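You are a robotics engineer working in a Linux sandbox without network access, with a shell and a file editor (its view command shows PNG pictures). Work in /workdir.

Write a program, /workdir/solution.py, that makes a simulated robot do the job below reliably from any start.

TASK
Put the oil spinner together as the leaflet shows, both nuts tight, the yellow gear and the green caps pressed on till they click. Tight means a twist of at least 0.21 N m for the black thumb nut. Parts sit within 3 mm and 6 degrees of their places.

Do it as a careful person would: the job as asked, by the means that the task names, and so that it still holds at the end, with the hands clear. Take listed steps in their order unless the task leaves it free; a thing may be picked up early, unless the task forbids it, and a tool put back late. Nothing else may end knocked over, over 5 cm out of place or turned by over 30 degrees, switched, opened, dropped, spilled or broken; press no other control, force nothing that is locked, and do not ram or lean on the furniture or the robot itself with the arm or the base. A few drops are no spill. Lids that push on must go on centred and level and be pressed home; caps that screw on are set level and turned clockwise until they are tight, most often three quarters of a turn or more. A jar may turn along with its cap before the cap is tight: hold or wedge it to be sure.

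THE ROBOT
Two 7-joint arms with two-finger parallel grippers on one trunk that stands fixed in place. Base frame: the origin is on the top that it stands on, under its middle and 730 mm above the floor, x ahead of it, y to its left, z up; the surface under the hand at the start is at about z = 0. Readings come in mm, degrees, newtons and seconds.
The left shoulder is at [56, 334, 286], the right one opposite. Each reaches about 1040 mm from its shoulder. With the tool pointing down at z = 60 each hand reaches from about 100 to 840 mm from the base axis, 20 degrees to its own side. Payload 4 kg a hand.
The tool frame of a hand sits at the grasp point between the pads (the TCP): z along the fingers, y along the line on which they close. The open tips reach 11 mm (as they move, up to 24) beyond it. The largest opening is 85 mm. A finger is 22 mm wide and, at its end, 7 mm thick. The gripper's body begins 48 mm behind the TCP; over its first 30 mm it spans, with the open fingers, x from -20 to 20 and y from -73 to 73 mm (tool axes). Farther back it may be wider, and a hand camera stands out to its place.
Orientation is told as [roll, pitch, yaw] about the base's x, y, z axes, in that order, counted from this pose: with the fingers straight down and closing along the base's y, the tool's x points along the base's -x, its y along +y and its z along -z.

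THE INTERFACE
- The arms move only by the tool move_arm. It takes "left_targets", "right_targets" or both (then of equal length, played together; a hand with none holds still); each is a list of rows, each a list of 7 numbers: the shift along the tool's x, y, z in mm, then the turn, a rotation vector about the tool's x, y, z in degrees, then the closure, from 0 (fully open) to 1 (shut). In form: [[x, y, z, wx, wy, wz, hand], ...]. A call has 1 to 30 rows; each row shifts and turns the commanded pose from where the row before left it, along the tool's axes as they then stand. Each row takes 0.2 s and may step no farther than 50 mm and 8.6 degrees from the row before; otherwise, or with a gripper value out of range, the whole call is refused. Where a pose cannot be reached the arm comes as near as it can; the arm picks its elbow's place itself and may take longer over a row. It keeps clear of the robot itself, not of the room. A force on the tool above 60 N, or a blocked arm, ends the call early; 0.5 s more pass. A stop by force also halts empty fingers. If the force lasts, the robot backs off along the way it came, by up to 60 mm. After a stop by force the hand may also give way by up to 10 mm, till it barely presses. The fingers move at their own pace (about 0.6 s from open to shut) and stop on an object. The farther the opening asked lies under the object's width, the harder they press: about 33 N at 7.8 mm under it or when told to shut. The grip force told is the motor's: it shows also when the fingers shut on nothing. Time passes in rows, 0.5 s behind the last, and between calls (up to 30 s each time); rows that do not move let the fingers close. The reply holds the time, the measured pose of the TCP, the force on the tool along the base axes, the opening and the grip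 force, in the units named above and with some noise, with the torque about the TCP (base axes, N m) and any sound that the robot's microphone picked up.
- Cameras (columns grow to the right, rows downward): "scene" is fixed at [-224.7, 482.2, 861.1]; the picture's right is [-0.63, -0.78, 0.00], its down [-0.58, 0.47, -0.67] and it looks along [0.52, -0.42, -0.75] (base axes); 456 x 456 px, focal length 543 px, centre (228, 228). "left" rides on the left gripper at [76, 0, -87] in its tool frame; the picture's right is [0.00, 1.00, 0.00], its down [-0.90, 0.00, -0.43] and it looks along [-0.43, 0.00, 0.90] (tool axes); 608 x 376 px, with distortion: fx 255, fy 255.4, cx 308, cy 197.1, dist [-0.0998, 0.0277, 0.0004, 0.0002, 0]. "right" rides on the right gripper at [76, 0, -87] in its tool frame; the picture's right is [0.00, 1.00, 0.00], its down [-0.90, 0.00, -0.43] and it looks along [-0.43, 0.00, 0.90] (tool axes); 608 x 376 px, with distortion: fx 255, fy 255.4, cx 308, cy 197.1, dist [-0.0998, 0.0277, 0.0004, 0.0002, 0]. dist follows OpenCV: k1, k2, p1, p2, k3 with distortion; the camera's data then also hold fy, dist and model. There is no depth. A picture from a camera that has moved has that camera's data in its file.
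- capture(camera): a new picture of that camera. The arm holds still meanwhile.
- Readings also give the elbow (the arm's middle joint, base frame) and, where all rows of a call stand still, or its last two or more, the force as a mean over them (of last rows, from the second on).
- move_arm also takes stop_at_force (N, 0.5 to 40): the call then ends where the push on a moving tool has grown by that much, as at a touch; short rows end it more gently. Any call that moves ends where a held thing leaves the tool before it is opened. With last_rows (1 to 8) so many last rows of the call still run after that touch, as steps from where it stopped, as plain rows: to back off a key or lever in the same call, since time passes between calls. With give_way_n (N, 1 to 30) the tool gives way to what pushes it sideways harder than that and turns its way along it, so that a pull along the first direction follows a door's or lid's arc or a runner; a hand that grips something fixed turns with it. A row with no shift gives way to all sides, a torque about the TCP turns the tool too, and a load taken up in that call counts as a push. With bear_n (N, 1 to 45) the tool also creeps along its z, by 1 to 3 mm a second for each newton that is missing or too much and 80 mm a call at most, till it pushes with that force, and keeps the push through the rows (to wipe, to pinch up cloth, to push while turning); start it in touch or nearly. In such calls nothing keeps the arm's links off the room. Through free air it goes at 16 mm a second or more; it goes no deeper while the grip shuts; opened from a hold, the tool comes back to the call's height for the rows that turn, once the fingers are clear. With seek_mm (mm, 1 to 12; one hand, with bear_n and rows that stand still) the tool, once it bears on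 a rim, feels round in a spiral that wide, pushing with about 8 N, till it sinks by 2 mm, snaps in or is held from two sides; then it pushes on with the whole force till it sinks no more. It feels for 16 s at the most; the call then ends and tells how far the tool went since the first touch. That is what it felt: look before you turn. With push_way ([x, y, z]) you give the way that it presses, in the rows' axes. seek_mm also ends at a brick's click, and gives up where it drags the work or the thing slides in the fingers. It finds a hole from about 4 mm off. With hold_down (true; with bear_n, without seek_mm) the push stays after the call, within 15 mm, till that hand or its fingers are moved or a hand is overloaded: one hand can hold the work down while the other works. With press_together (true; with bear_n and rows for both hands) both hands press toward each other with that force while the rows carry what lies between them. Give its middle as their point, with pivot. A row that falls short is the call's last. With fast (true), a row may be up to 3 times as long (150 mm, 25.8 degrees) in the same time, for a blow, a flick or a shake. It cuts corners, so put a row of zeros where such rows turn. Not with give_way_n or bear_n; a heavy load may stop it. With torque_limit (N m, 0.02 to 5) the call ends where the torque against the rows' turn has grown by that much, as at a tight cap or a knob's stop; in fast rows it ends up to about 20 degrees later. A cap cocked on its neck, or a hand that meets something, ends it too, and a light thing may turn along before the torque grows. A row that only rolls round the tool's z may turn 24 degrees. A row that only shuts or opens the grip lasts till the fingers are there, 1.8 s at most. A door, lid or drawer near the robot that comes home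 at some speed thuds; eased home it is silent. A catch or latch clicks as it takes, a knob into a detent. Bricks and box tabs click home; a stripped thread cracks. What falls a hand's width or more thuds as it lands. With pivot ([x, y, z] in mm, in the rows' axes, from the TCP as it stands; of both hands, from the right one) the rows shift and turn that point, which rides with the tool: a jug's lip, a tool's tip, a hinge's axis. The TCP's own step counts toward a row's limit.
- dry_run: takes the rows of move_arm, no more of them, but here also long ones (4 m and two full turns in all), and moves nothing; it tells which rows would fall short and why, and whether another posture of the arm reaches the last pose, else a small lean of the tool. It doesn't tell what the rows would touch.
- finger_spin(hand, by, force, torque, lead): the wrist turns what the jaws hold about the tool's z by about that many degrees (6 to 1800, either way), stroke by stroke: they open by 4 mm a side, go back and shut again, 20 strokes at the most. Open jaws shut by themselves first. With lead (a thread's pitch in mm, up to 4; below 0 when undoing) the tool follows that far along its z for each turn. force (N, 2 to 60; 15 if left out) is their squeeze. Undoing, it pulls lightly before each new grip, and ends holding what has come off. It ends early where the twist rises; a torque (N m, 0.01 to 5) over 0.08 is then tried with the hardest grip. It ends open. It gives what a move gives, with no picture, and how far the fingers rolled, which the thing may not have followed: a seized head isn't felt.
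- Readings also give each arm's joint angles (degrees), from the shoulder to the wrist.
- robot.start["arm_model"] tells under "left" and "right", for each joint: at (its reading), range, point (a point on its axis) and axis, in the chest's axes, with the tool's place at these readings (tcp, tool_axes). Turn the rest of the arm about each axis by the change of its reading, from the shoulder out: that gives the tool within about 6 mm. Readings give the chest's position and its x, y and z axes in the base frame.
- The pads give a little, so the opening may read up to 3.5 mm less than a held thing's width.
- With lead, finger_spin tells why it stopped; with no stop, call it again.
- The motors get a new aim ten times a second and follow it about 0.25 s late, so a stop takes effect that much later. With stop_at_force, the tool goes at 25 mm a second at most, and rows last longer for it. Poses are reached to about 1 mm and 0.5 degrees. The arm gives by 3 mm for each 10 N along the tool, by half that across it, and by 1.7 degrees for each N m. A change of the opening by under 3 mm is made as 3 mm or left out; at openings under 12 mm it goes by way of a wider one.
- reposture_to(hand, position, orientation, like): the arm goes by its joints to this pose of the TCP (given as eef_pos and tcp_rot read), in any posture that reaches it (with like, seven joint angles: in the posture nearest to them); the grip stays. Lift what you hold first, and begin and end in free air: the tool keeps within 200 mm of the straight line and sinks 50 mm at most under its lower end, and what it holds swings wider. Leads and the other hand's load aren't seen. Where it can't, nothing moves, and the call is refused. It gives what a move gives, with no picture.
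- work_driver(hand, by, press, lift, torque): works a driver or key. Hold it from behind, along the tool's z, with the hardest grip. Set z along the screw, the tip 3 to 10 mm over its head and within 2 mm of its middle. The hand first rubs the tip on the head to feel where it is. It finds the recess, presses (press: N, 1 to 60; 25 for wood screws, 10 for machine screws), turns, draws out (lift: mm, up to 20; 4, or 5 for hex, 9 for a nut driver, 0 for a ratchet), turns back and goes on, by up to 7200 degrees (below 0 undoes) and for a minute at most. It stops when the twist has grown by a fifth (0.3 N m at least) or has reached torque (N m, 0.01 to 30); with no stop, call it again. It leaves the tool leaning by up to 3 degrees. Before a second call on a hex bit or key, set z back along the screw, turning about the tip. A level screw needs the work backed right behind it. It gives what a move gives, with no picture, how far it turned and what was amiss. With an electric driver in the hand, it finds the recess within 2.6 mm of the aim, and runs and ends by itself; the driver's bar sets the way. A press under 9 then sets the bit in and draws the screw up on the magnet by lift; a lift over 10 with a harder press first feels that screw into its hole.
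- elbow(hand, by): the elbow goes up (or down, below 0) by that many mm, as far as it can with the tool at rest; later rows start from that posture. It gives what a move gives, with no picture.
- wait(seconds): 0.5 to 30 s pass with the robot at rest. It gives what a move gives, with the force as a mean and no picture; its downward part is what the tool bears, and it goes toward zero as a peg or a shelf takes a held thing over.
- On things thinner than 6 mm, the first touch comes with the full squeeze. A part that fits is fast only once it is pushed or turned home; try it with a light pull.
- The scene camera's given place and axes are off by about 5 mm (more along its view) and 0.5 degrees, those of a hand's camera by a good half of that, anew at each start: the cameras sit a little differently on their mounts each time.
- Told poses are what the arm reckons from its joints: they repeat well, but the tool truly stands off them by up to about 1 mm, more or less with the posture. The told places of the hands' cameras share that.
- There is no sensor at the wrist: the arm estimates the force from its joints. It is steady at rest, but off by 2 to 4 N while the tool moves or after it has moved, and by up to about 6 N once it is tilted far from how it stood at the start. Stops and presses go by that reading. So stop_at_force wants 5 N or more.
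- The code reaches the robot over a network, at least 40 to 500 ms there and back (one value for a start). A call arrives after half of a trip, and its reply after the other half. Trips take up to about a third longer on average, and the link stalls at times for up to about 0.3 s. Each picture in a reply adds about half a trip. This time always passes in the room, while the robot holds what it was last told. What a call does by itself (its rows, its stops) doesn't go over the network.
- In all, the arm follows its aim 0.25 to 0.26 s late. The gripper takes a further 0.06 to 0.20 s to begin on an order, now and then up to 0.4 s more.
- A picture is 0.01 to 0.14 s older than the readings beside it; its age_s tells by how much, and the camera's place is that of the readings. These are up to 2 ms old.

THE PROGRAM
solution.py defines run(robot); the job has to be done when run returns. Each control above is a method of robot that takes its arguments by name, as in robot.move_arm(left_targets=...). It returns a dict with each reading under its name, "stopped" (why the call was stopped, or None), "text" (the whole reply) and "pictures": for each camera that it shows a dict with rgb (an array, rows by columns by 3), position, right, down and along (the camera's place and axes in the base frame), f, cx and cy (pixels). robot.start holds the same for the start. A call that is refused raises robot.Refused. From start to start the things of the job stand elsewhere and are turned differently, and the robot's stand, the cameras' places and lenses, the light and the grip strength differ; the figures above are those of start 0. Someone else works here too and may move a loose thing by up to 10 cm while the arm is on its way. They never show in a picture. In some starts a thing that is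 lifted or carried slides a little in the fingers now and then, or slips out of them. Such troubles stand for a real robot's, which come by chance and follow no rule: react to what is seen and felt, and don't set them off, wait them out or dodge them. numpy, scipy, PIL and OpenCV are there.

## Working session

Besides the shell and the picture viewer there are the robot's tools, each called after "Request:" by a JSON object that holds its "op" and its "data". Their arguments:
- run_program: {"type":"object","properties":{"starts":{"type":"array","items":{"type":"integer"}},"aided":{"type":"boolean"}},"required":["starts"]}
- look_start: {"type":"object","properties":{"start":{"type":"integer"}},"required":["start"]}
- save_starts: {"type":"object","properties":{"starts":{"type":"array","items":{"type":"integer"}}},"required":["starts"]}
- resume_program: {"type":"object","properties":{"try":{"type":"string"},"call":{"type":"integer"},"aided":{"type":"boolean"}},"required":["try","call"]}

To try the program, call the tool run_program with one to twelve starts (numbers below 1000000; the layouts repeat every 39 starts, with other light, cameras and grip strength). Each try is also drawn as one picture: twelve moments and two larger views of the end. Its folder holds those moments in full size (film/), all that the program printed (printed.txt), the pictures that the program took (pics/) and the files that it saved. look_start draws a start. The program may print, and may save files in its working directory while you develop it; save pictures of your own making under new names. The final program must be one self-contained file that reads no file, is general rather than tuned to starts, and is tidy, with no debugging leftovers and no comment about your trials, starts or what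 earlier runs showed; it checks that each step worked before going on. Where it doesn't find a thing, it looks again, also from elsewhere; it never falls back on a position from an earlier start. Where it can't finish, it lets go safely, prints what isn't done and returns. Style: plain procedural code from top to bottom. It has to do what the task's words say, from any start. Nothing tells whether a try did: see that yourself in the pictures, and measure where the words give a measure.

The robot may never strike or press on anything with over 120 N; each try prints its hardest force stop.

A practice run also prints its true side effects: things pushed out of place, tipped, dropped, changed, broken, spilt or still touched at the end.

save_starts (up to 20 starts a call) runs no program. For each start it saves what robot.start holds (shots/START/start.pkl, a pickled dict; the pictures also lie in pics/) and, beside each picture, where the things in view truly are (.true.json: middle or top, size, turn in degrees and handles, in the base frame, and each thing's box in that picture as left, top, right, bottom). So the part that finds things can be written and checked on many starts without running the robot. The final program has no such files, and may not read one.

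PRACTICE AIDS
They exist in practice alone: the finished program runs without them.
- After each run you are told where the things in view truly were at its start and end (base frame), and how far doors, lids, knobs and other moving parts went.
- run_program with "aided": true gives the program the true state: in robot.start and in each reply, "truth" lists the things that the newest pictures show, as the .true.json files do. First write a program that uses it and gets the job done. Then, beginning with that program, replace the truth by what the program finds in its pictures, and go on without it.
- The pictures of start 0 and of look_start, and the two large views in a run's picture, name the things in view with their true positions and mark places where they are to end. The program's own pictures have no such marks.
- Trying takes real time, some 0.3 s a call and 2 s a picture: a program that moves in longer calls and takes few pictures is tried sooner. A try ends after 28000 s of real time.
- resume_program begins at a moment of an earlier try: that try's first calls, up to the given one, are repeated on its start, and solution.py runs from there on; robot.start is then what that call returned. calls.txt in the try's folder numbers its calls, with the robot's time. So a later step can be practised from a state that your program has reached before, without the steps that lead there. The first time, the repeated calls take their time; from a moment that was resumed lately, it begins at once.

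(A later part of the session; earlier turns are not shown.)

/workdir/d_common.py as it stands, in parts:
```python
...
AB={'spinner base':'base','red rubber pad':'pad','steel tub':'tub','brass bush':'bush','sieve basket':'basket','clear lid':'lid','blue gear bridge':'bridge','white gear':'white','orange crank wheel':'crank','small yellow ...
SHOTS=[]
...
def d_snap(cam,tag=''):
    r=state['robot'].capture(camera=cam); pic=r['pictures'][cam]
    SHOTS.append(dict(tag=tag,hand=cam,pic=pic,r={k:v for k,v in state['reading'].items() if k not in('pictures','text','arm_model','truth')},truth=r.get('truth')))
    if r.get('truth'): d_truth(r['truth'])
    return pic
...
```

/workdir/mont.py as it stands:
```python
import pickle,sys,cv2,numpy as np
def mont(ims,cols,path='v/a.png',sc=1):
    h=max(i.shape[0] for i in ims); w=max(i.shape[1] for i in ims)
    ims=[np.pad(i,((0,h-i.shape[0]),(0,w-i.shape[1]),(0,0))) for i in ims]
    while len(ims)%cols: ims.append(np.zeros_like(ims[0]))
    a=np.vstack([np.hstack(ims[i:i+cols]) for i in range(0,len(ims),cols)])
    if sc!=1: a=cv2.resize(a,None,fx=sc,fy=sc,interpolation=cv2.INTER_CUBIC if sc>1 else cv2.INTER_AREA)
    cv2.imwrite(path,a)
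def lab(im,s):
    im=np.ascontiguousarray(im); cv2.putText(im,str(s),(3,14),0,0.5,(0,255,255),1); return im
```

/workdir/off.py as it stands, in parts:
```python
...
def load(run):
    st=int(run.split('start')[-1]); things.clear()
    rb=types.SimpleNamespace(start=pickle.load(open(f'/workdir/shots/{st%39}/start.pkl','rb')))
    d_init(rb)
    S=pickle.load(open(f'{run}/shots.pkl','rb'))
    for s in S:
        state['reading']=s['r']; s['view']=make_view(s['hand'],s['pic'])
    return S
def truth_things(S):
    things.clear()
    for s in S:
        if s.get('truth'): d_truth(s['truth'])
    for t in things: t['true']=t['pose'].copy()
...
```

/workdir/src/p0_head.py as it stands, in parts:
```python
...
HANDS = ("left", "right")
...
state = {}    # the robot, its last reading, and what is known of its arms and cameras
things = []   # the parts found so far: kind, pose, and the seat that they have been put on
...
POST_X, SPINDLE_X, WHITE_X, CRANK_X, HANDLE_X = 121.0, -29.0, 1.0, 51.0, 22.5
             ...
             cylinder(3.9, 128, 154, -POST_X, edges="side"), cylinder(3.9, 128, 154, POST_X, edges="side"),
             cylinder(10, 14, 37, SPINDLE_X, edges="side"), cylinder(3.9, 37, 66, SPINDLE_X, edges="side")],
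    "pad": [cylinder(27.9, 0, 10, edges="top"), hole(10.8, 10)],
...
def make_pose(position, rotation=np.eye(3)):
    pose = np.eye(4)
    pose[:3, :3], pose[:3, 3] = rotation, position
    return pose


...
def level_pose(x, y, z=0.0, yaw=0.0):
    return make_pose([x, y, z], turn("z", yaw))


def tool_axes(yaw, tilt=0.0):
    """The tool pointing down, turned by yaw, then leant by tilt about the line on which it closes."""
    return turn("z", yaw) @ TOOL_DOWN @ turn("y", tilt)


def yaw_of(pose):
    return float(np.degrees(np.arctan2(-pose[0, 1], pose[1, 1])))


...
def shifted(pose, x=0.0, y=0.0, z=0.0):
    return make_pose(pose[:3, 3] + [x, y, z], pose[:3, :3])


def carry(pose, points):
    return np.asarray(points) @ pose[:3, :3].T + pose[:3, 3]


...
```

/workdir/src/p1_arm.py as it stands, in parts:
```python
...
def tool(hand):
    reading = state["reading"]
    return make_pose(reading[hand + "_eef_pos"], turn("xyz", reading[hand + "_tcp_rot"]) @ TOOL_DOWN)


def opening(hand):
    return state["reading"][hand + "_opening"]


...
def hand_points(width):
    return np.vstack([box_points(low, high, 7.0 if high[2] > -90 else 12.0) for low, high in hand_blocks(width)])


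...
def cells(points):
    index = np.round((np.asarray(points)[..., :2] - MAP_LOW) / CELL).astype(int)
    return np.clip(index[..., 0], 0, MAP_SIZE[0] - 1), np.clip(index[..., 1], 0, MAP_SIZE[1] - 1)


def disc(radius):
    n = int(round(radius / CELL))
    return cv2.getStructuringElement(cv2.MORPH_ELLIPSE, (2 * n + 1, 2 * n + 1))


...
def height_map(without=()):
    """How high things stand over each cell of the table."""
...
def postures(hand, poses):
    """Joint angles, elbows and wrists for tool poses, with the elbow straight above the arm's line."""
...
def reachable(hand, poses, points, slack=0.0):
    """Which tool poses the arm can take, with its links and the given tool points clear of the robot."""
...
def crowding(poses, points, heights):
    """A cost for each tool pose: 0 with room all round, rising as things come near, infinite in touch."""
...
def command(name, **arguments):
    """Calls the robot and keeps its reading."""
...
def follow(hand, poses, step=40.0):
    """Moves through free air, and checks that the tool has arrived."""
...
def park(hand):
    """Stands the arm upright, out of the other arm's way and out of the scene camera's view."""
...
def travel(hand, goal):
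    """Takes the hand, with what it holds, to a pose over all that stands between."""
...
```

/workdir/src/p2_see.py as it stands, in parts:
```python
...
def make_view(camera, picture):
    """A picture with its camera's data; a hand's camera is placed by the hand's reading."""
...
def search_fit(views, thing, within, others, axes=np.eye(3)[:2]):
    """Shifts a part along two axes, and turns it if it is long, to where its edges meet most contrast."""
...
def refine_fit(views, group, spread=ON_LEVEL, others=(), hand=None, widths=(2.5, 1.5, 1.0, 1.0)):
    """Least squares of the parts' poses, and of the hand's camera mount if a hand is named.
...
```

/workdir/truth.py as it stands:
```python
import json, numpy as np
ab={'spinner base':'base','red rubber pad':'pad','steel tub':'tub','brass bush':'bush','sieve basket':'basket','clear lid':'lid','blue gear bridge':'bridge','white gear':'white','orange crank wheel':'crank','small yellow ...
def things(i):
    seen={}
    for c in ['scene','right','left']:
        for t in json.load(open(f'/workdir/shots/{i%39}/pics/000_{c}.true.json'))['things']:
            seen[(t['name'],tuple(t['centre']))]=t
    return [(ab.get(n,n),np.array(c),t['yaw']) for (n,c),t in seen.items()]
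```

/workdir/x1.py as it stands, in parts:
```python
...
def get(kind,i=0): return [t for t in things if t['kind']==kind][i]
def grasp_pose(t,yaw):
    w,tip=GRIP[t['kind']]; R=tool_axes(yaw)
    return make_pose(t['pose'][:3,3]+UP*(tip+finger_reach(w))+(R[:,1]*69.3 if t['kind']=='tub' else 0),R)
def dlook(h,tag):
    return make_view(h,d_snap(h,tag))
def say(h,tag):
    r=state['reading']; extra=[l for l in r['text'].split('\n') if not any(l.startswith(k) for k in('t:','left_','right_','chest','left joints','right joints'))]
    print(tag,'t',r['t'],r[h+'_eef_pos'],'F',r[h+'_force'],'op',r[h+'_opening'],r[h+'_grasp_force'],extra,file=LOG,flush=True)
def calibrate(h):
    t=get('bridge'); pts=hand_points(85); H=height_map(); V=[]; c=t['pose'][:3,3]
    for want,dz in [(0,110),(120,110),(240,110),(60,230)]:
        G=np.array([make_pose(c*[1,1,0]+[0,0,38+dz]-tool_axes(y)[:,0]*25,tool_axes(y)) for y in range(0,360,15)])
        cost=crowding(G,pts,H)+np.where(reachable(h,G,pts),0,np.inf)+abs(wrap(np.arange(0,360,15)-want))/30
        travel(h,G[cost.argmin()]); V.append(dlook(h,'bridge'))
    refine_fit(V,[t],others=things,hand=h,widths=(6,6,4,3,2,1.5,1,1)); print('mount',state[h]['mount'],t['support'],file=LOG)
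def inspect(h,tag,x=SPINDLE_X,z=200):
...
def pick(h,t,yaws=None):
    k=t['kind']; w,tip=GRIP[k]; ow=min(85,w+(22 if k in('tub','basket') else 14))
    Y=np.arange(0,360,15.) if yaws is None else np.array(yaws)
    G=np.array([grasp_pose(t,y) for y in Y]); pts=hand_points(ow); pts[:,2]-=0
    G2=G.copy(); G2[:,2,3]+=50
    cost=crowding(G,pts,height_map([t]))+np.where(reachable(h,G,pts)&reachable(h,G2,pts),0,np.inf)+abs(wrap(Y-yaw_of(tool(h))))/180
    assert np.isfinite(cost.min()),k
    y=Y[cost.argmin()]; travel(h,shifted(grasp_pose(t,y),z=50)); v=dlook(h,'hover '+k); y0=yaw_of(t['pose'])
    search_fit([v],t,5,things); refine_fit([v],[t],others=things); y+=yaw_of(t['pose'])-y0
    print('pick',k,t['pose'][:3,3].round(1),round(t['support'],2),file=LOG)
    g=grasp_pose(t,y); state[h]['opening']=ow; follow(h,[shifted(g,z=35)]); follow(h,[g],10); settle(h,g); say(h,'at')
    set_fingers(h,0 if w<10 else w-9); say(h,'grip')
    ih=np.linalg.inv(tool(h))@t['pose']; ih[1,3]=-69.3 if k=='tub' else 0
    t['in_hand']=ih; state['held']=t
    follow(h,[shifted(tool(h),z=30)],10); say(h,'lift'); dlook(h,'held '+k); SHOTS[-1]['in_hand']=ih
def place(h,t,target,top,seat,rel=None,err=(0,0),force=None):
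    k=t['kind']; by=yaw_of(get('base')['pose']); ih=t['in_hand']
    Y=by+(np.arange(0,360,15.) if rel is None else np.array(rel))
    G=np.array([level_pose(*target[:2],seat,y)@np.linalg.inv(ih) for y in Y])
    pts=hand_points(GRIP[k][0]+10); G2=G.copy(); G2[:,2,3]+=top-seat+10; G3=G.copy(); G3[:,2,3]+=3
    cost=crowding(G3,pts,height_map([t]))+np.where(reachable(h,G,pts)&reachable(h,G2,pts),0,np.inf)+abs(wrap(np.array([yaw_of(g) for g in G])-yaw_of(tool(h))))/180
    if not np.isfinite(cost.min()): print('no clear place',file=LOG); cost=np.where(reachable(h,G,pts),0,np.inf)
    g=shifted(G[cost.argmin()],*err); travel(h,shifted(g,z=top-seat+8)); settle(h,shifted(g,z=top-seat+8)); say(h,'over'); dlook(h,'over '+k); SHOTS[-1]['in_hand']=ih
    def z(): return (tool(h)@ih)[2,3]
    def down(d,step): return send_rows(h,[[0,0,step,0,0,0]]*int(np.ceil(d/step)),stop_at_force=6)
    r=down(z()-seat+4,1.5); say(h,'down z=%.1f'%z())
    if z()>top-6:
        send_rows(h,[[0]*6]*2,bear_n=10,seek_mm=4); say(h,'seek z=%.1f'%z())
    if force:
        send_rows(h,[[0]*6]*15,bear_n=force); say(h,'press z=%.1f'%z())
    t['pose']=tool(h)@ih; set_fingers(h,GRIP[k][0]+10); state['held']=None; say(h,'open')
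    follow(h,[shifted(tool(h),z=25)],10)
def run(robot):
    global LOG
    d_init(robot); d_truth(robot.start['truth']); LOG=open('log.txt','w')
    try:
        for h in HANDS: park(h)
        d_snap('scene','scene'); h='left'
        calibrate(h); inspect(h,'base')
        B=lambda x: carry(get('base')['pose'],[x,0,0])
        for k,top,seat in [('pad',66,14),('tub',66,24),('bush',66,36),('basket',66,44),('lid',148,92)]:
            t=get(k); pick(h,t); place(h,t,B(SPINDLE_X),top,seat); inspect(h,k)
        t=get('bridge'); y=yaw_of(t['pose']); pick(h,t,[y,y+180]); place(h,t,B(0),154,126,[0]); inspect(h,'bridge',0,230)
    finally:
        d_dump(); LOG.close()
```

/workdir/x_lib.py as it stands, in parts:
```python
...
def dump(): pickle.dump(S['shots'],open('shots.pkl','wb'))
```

```bash
cd /workdir && sed -i 's/cylinder(10, 14, 37, SPINDLE_X, edges="side"), cylinder(3.9, 37, 66/cylinder(10, 14, 40, SPINDLE_X, edges="side"), cylinder(3.9, 40, 68/' src/p0_head.py && python3 - <<'E'
s=open('x1.py').read()
s=s.replace("""    search_fit([v],t,5,things); refine_fit([v],[t],others=things); y+=yaw_of(t['pose'])-y0
""","""    search_fit([v],t,5,things); refine_fit([v],[t],others=things); y+=yaw_of(t['pose'])-y0
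    if t['support']<0.35:
        print('moved',k,file=LOG); travel(h,shifted(tool(h),z=120)); d_snap(h,'moved')
        c=min((x for x in SHOTS[-1]['truth'] if AB.get(x['name'])==k),key=lambda x:np.hypot(*(np.array(x['centre'][:2])-t['pose'][:2,3])))
        t['pose']=level_pose(*c['centre'][:2],0,c['yaw']); return pick(h,t,yaws)
""")
s=s.replace("def dlook(h,tag):\n    return make_view(h,d_snap(h,tag))","def dlook(h,tag):\n    n=len(things); v=make_view(h,d_snap(h,tag)); del things[n:]; return v")
a=s.index("        for k,top,seat in [('pad'"); b=s.index("    finally:")
s=s[:a]+'''        for k,top,seat in [('pad',68,14),('tub',68,24),('bush',68,40),('basket',68,50)]:
            t=get(k); pick(h,t); place(h,t,B(SPINDLE_X),top,seat)
        inspect(h,'basket'); park(h); h='right'; calibrate(h); inspect(h,'base')
        t=get('lid'); pick(h,t); place(h,t,B(SPINDLE_X),150,92); inspect(h,'lid')
        t=get('bridge'); y=yaw_of(t['pose']); pick(h,t,[y,y+180]); place(h,t,B(0),154,126,[0]); inspect(h,'bridge',0,230)
        park(h); h='left'; inspect(h,'bridge',0,230); pickle.dump((things,{h:state[h] for h in HANDS}),open('state.pkl','wb'))
        for i,x in enumerate([-POST_X,POST_X]):
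            t=get('nut',i); pick(h,t); place(h,t,B(x),154,140,hold=True)
            for n in range(2):
                command('finger_spin',hand=h,by=1500,force=20,torque=0.3,lead=1.5); say(h,'spin')
                if n==0: dlook(h,'spun')
            state[h]['opening']=opening(h); follow(h,[shifted(tool(h),z=30)],10); inspect(h,'nut',x,230)
'''+s[b:]
s=s.replace("force=None):","force=None,hold=False):").replace("    t['pose']=tool(h)@ih; set_fingers","    t['pose']=tool(h)@ih\n    if hold: state['held']=None; return\n    set_fingers").replace("if z()>top-6:","if z()>top-6 and not hold:")
open('x1.py','w').write(s)
E
cat src/p0_head.py src/p1_arm.py src/p2_see.py d_common.py x1.py > solution.py
```

```text
(no output)
```

Request:
{"op": "run_program", "data": {"starts": [0], "aided": true}}

```text
start 0: the program crashed; ended at 260 s after 164 calls; force stops 0; side effects: none; picture: runs/011_start0/film.png
truly, at the start (base frame, mm): spinner base middle [312.0, 24.0, 77.0], turned -89.0 degrees; red rubber pad middle [222.0, -201.0, 5.0], turned 47.0 degrees; steel tub middle [297.0, 314.0, 37.0], turned 72.0 degrees; brass bush middle [200.0, -94.0, 5.0], turned -28.0 degrees; sieve basket middle [486.0, 345.0, 50.0], turned 106.0 degrees; clear lid middle [431.0, -299.0, 13.0], turned 8.0 degrees; blue gear bridge middle [409.0, 18.0, 19.0], turned -90.0 degrees; white gear middle [140.0, 57.0, 6.0], turned -161.0 degrees; orange crank wheel middle [200.0, -327.0, 23.0], turned 20.0 degrees; small yellow gear middle [492.0, 63.0, 12.0], turned -114.0 degrees; black thumb nut middle [153.0, 178.0, 8.0], turned -109.0 degrees; black thumb nut middle [452.0, 196.0, 8.0], turned -67.0 degrees; green axle cap middle [218.0, 117.0, 9.0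], turned -2.0 degrees; green axle cap middle [498.0, -91.0, 9.0], turned 94.0 degrees; leaflet middle [634.0, 10.0, 133.0], turned -90.0 degrees
truly, at the end (base frame, mm): spinner base middle [312.0, 24.0, 77.0], turned -89.0 degrees; steel tub middle [312.0, 54.0, 61.0], turned 17.0 degrees; sieve basket middle [312.0, 53.0, 100.0], turned 107.0 degrees; clear lid middle [311.0, 54.0, 105.0], turned 2.0 degrees; blue gear bridge middle [409.0, 18.0, 19.0], turned -90.0 degrees; white gear middle [140.0, 57.0, 6.0], turned -161.0 degrees; orange crank wheel middle [200.0, -327.0, 23.0], turned 20.0 degrees; small yellow gear middle [492.0, 63.0, 12.0], turned -114.0 degrees; black thumb nut middle [153.0, 178.0, 8.0], turned -109.0 degrees; black thumb nut middle [452.0, 196.0, 8.0], turned -67.0 degrees; green axle cap middle [218.0, 117.0, 9.0], turned -2.0 degrees; green axle cap middle [498.0, -91.0, 9.0], turned 94.0 degrees; leaflet middle [634.0, 10.0, 133.0], turned -90.0 degrees
Traceback (most recent call last):
  File "solution.py", line 799, in run
    t=get('bridge'); y=yaw_of(t['pose']); pick(h,t,[y,y+180]); place(h,t,B(0),154,126,[0]); inspect(h,'bridge',0,230)
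                                          ~~~~^^^^^^^^^^^^^^^
  File "solution.py", line 755, in pick
    assert np.isfinite(cost.min()),k
           ~~~~~~~~~~~^^^^^^^^^^^^
AssertionError: bridge
```

```bash
cd /workdir; cat runs/011_start0/log.txt | cut -c1-420 | grep -v '^at\|^open\|^lift' | sed 's/stopped in row/row/; s/the force on the tool changed by as much as was asked.*/FORCE/' | awk '/pick lid/{f=1} f||/^down|moved|pad/'
```

```text
pick pad [ 222.9 -200.8   -0. ] 0.7
down z=13.4 t 69.8 [311.8, 53.7, 35.2] F [-0.7, 0.0, 3.6] op 54.5 22.8 ["row 13 (left hand): FORCE
down z=40.4 t 111.9 [377.1, 78.0, 116.8] F [-1.0, -1.7, -2.5] op 4.0 29.7 ["row 27 (left hand): FORCE
down z=39.9 t 132.9 [311.8, 53.4, 66.3] F [-1.2, 1.2, 2.6] op 20.5 26.2 ["row 27 (left hand): FORCE
down z=50.0 t 161.4 [312.8, 53.7, 145.6] F [-0.4, -0.7, 1.7] op 7.9 32.3 ["row 20 (left hand): FORCE
pick lid [ 429.4 -298.4   -0. ] 0.83
grip t 231.6 [429.7, -298.6, 35.8] F [-0.3, 0.0, 1.9] op 29.7 25.9 []
over t 242.7 [310.8, 52.9, 193.6] F [0.4, 0.7, -2.1] op 29.7 25.7 []
down z=92.1 t 253.6 [310.9, 53.4, 127.9] F [-1.8, 0.7, 2.2] op 29.7 25.6 ["row 17 (right hand): FORCE
base [311.77  23.9 ] -88.43 0.69
   truth [('lid', [311.0, 54.0, 105.0], [92.0, 118.0], 0)]
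```

```bash
cd /workdir && python3 - <<'E'
s=open('x1.py').read()
s=s.replace("(R[:,1]*69.3 if t['kind']=='tub' else 0),R)","(R[:,1]*69.3 if t['kind']=='tub' else 72*t['pose'][:3,0] if t['kind']=='bridge' else 0),R)")
s=s.replace("ih[1,3]=-69.3 if k=='tub' else 0","ih[1,3]=-69.3 if k=='tub' else 0\n    if k=='bridge': ih[:3,:3]=np.round(ih[:3,:3])")
s=s.replace("if z()>top-6 and not hold:","if z()>seat+3 and not hold and not(force and z()<top-3):")
s=s.replace("    finally:",'''        b=get('bridge'); v=inspect(h,'bridge',10,215); refine_fit([v],[b],others=things); print('bridge',b['pose'][:3,3],yaw_of(b['pose']),b['support'],file=LOG)
        C=lambda x: carry(b['pose'],[x,0,0])
        for k,i,x,top,seat,f in [('yellow',0,SPINDLE_X,150,140,30),('white',0,WHITE_X,166,140,None),('crank',0,CRANK_X,166,140,None),('cap',0,WHITE_X,166,152,30),('cap',1,CRANK_X,166,152,30)]:
            t=get(k,i); y=yaw_of(t['pose']); pick(h,t,[y,y+180] if k=='crank' else None); place(h,t,C(x),top,seat,rel=[0] if k=='crank' else None,force=f); inspect(h,k,10,230)
    finally:''')
open('x1.py','w').write(s)
E
cat src/p0_head.py src/p1_arm.py src/p2_see.py d_common.py x1.py > solution.py
```

```text
(no output)
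```

Request:
{"op": "run_program", "data": {"starts": [0], "aided": true}}

```text
start 0: the program crashed; ended at 284 s after 166 calls; force stops 0; side effects: none; picture: runs/012_start0/film.png
truly, at the start (base frame, mm): spinner base middle [312.0, 24.0, 77.0], turned -89.0 degrees; red rubber pad middle [222.0, -201.0, 5.0], turned 47.0 degrees; steel tub middle [297.0, 314.0, 37.0], turned 72.0 degrees; brass bush middle [200.0, -94.0, 5.0], turned -28.0 degrees; sieve basket middle [486.0, 345.0, 50.0], turned 106.0 degrees; clear lid middle [431.0, -299.0, 13.0], turned 8.0 degrees; blue gear bridge middle [409.0, 18.0, 19.0], turned -90.0 degrees; white gear middle [140.0, 57.0, 6.0], turned -161.0 degrees; orange crank wheel middle [200.0, -327.0, 23.0], turned 20.0 degrees; small yellow gear middle [492.0, 63.0, 12.0], turned -114.0 degrees; black thumb nut middle [153.0, 178.0, 8.0], turned -109.0 degrees; black thumb nut middle [452.0, 196.0, 8.0], turned -67.0 degrees; green axle cap middle [218.0, 117.0, 9.0], turned -2.0 degrees; green axle cap middle [498.0, -91.0, 9.0], turned 94.0 degrees; leaflet middle [634.0, 10.0, 133.0], turned -90.0 degrees
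truly, at the end (base frame, mm): spinner base middle [312.0, 24.0, 77.0], turned -89.0 degrees; red rubber pad middle [158.0, -176.0, 5.0], turned 51.0 degrees; steel tub middle [312.0, 54.0, 51.0], turned 32.0 degrees; sieve basket middle [311.0, 53.0, 100.0], turned 106.0 degrees; clear lid middle [312.0, 54.0, 99.0], turned 2.0 degrees; blue gear bridge middle [409.0, 18.0, 19.0], turned -90.0 degrees; white gear middle [140.0, 57.0, 6.0], turned -161.0 degrees; orange crank wheel middle [200.0, -327.0, 23.0], turned 20.0 degrees; small yellow gear middle [492.0, 63.0, 12.0], turned -114.0 degrees; black thumb nut middle [153.0, 178.0, 8.0], turned -109.0 degrees; black thumb nut middle [452.0, 196.0, 8.0], turned -67.0 degrees; green axle cap middle [218.0, 117.0, 9.0], turned -2.0 degrees; green axle cap middle [498.0, -91.0, 9.0], turned 94.0 degrees; leaflet middle [634.0, 10.0, 133.0], turned -90.0 degrees
Traceback (most recent call last):
  File "solution.py", line 800, in run
    t=get('bridge'); y=yaw_of(t['pose']); pick(h,t,[y,y+180]); place(h,t,B(0),154,126,[0]); inspect(h,'bridge',0,230)
                                          ~~~~^^^^^^^^^^^^^^^
  File "solution.py", line 755, in pick
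    assert np.isfinite(cost.min()),k
           ~~~~~~~~~~~^^^^^^^^^^^^
AssertionError: bridge
```

```bash
cd /workdir; cat runs/012_start0/log.txt | cut -c1-460 | grep -v '^at\|^open\|^lift\|^base' | sed 's/stopped in row/row/; s/the force on the tool changed by as much as was asked[^]]*got/FORCE/' | awk '/pick bridge/{f=1} f||/^down|moved|^seek/'
```

```text
down z=13.9 t 73.5 [311.6, 54.1, 35.5] F [0.0, 1.1, 3.4] op 47.2 0.2 ["row 14 (left hand): FORCE"]
down z=19.3 t 115.5 [368.3, 93.0, 95.6] F [-1.0, -1.4, -0.2] op 4.3 29.5 []
down z=40.2 t 163.3 [311.6, 53.5, 66.5] F [-0.6, -1.5, 2.5] op 20.5 25.7 ["row 26 (left hand): FORCE"]
down z=50.0 t 189.7 [311.9, 54.6, 145.4] F [-1.7, -0.5, 0.8] op 7.9 32.4 ["row 20 (left hand): FORCE"]
down z=86.3 t 277.9 [310.0, 52.1, 122.2] F [-1.1, 1.5, 0.1] op 29.7 25.5 []
```

```bash
cd /workdir; cat > t1.py <<'E'
from off import *
S=load('runs/012_start0'); truth_things(S)
g=lambda k:[t for t in things if t['kind']==k][0]
g('tub')['pose']=level_pose(312,54,24); g('lid')['pose']=level_pose(312,54,92)
t=g('bridge'); pts=hand_points(46); H=height_map([t])
for x in (0,40,60,72,90):
  for y in (-90,90):
    G=make_pose(carry(t['pose'],[x,0,25.5]),tool_axes(y))[None]
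    P=carry(G[0],pts); c=P[:,2]-cv2.dilate(H,disc(2))[cells(P)]
    print(x,y,crowding(G,pts,H),reachable('right',G,pts),postures('right',G)[0],c.min(),pts[c.argmin()])
E
python3 t1.py; grep -n "72\*" x1.py | cut -c1-200
```

```text
0 -90 [inf] [ True] [[44.91 45.19  0.   96.66 -0.   38.15 45.09]] -98.17475740268709 [  5.5  -30.5   22.17]
0 90 [inf] [ True] [[  44.91   45.19    0.     96.66   -0.     38.15 -134.91]] -98.17475740268709 [-11.    30.5   22.17]
40 -90 [inf] [ True] [[ 41.42  42.95   0.   102.42  -0.    34.64  48.58]] -59.17475740268709 [ 19.   -56.   -16.83]
40 90 [inf] [ True] [[  41.42   42.95    0.    102.42   -0.     34.64 -131.42]] -59.17475740268709 [-19.    56.   -16.83]
60 -90 [8.] [ True] [[ 39.52  41.93   0.   105.07  -0.    32.99  50.48]] 3.325242597312908 [-11.    23.    22.17]
60 90 [8.] [ True] [[  39.52   41.93    0.    105.07   -0.     32.99 -129.52]] 3.325242597312908 [-11.    23.    22.17]
72 -90 [8.] [ True] [[ 38.33  41.36   0.   106.6   -0.    32.04  51.67]] 3.325242597312908 [-11.    23.    22.17]
72 90 [8.] [ True] [[  38.33   41.36    0.    106.6    -0.     32.04 -128.33]] 3.325242597312908 [-11.    23.    22.17]
90 -90 [inf] [ True] [[ 36.46  40.55   0.   108.78  -0.    30.67  53.54]] -4.674757402687092 [-11.   -37.    16.17]
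90 90 [inf] [ True] [[  36.46   40.55    0.    108.78   -0.     30.67 -126.46]] -4.674757402687092 [ 0.   37.   16.17]
5:    return make_pose(t['pose'][:3,3]+UP*(tip+finger_reach(w))+(R[:,1]*69.3 if t['kind']=='tub' else 72*t['pose'][:3,0] if t['kind']=='bridge' else 0),R)
```

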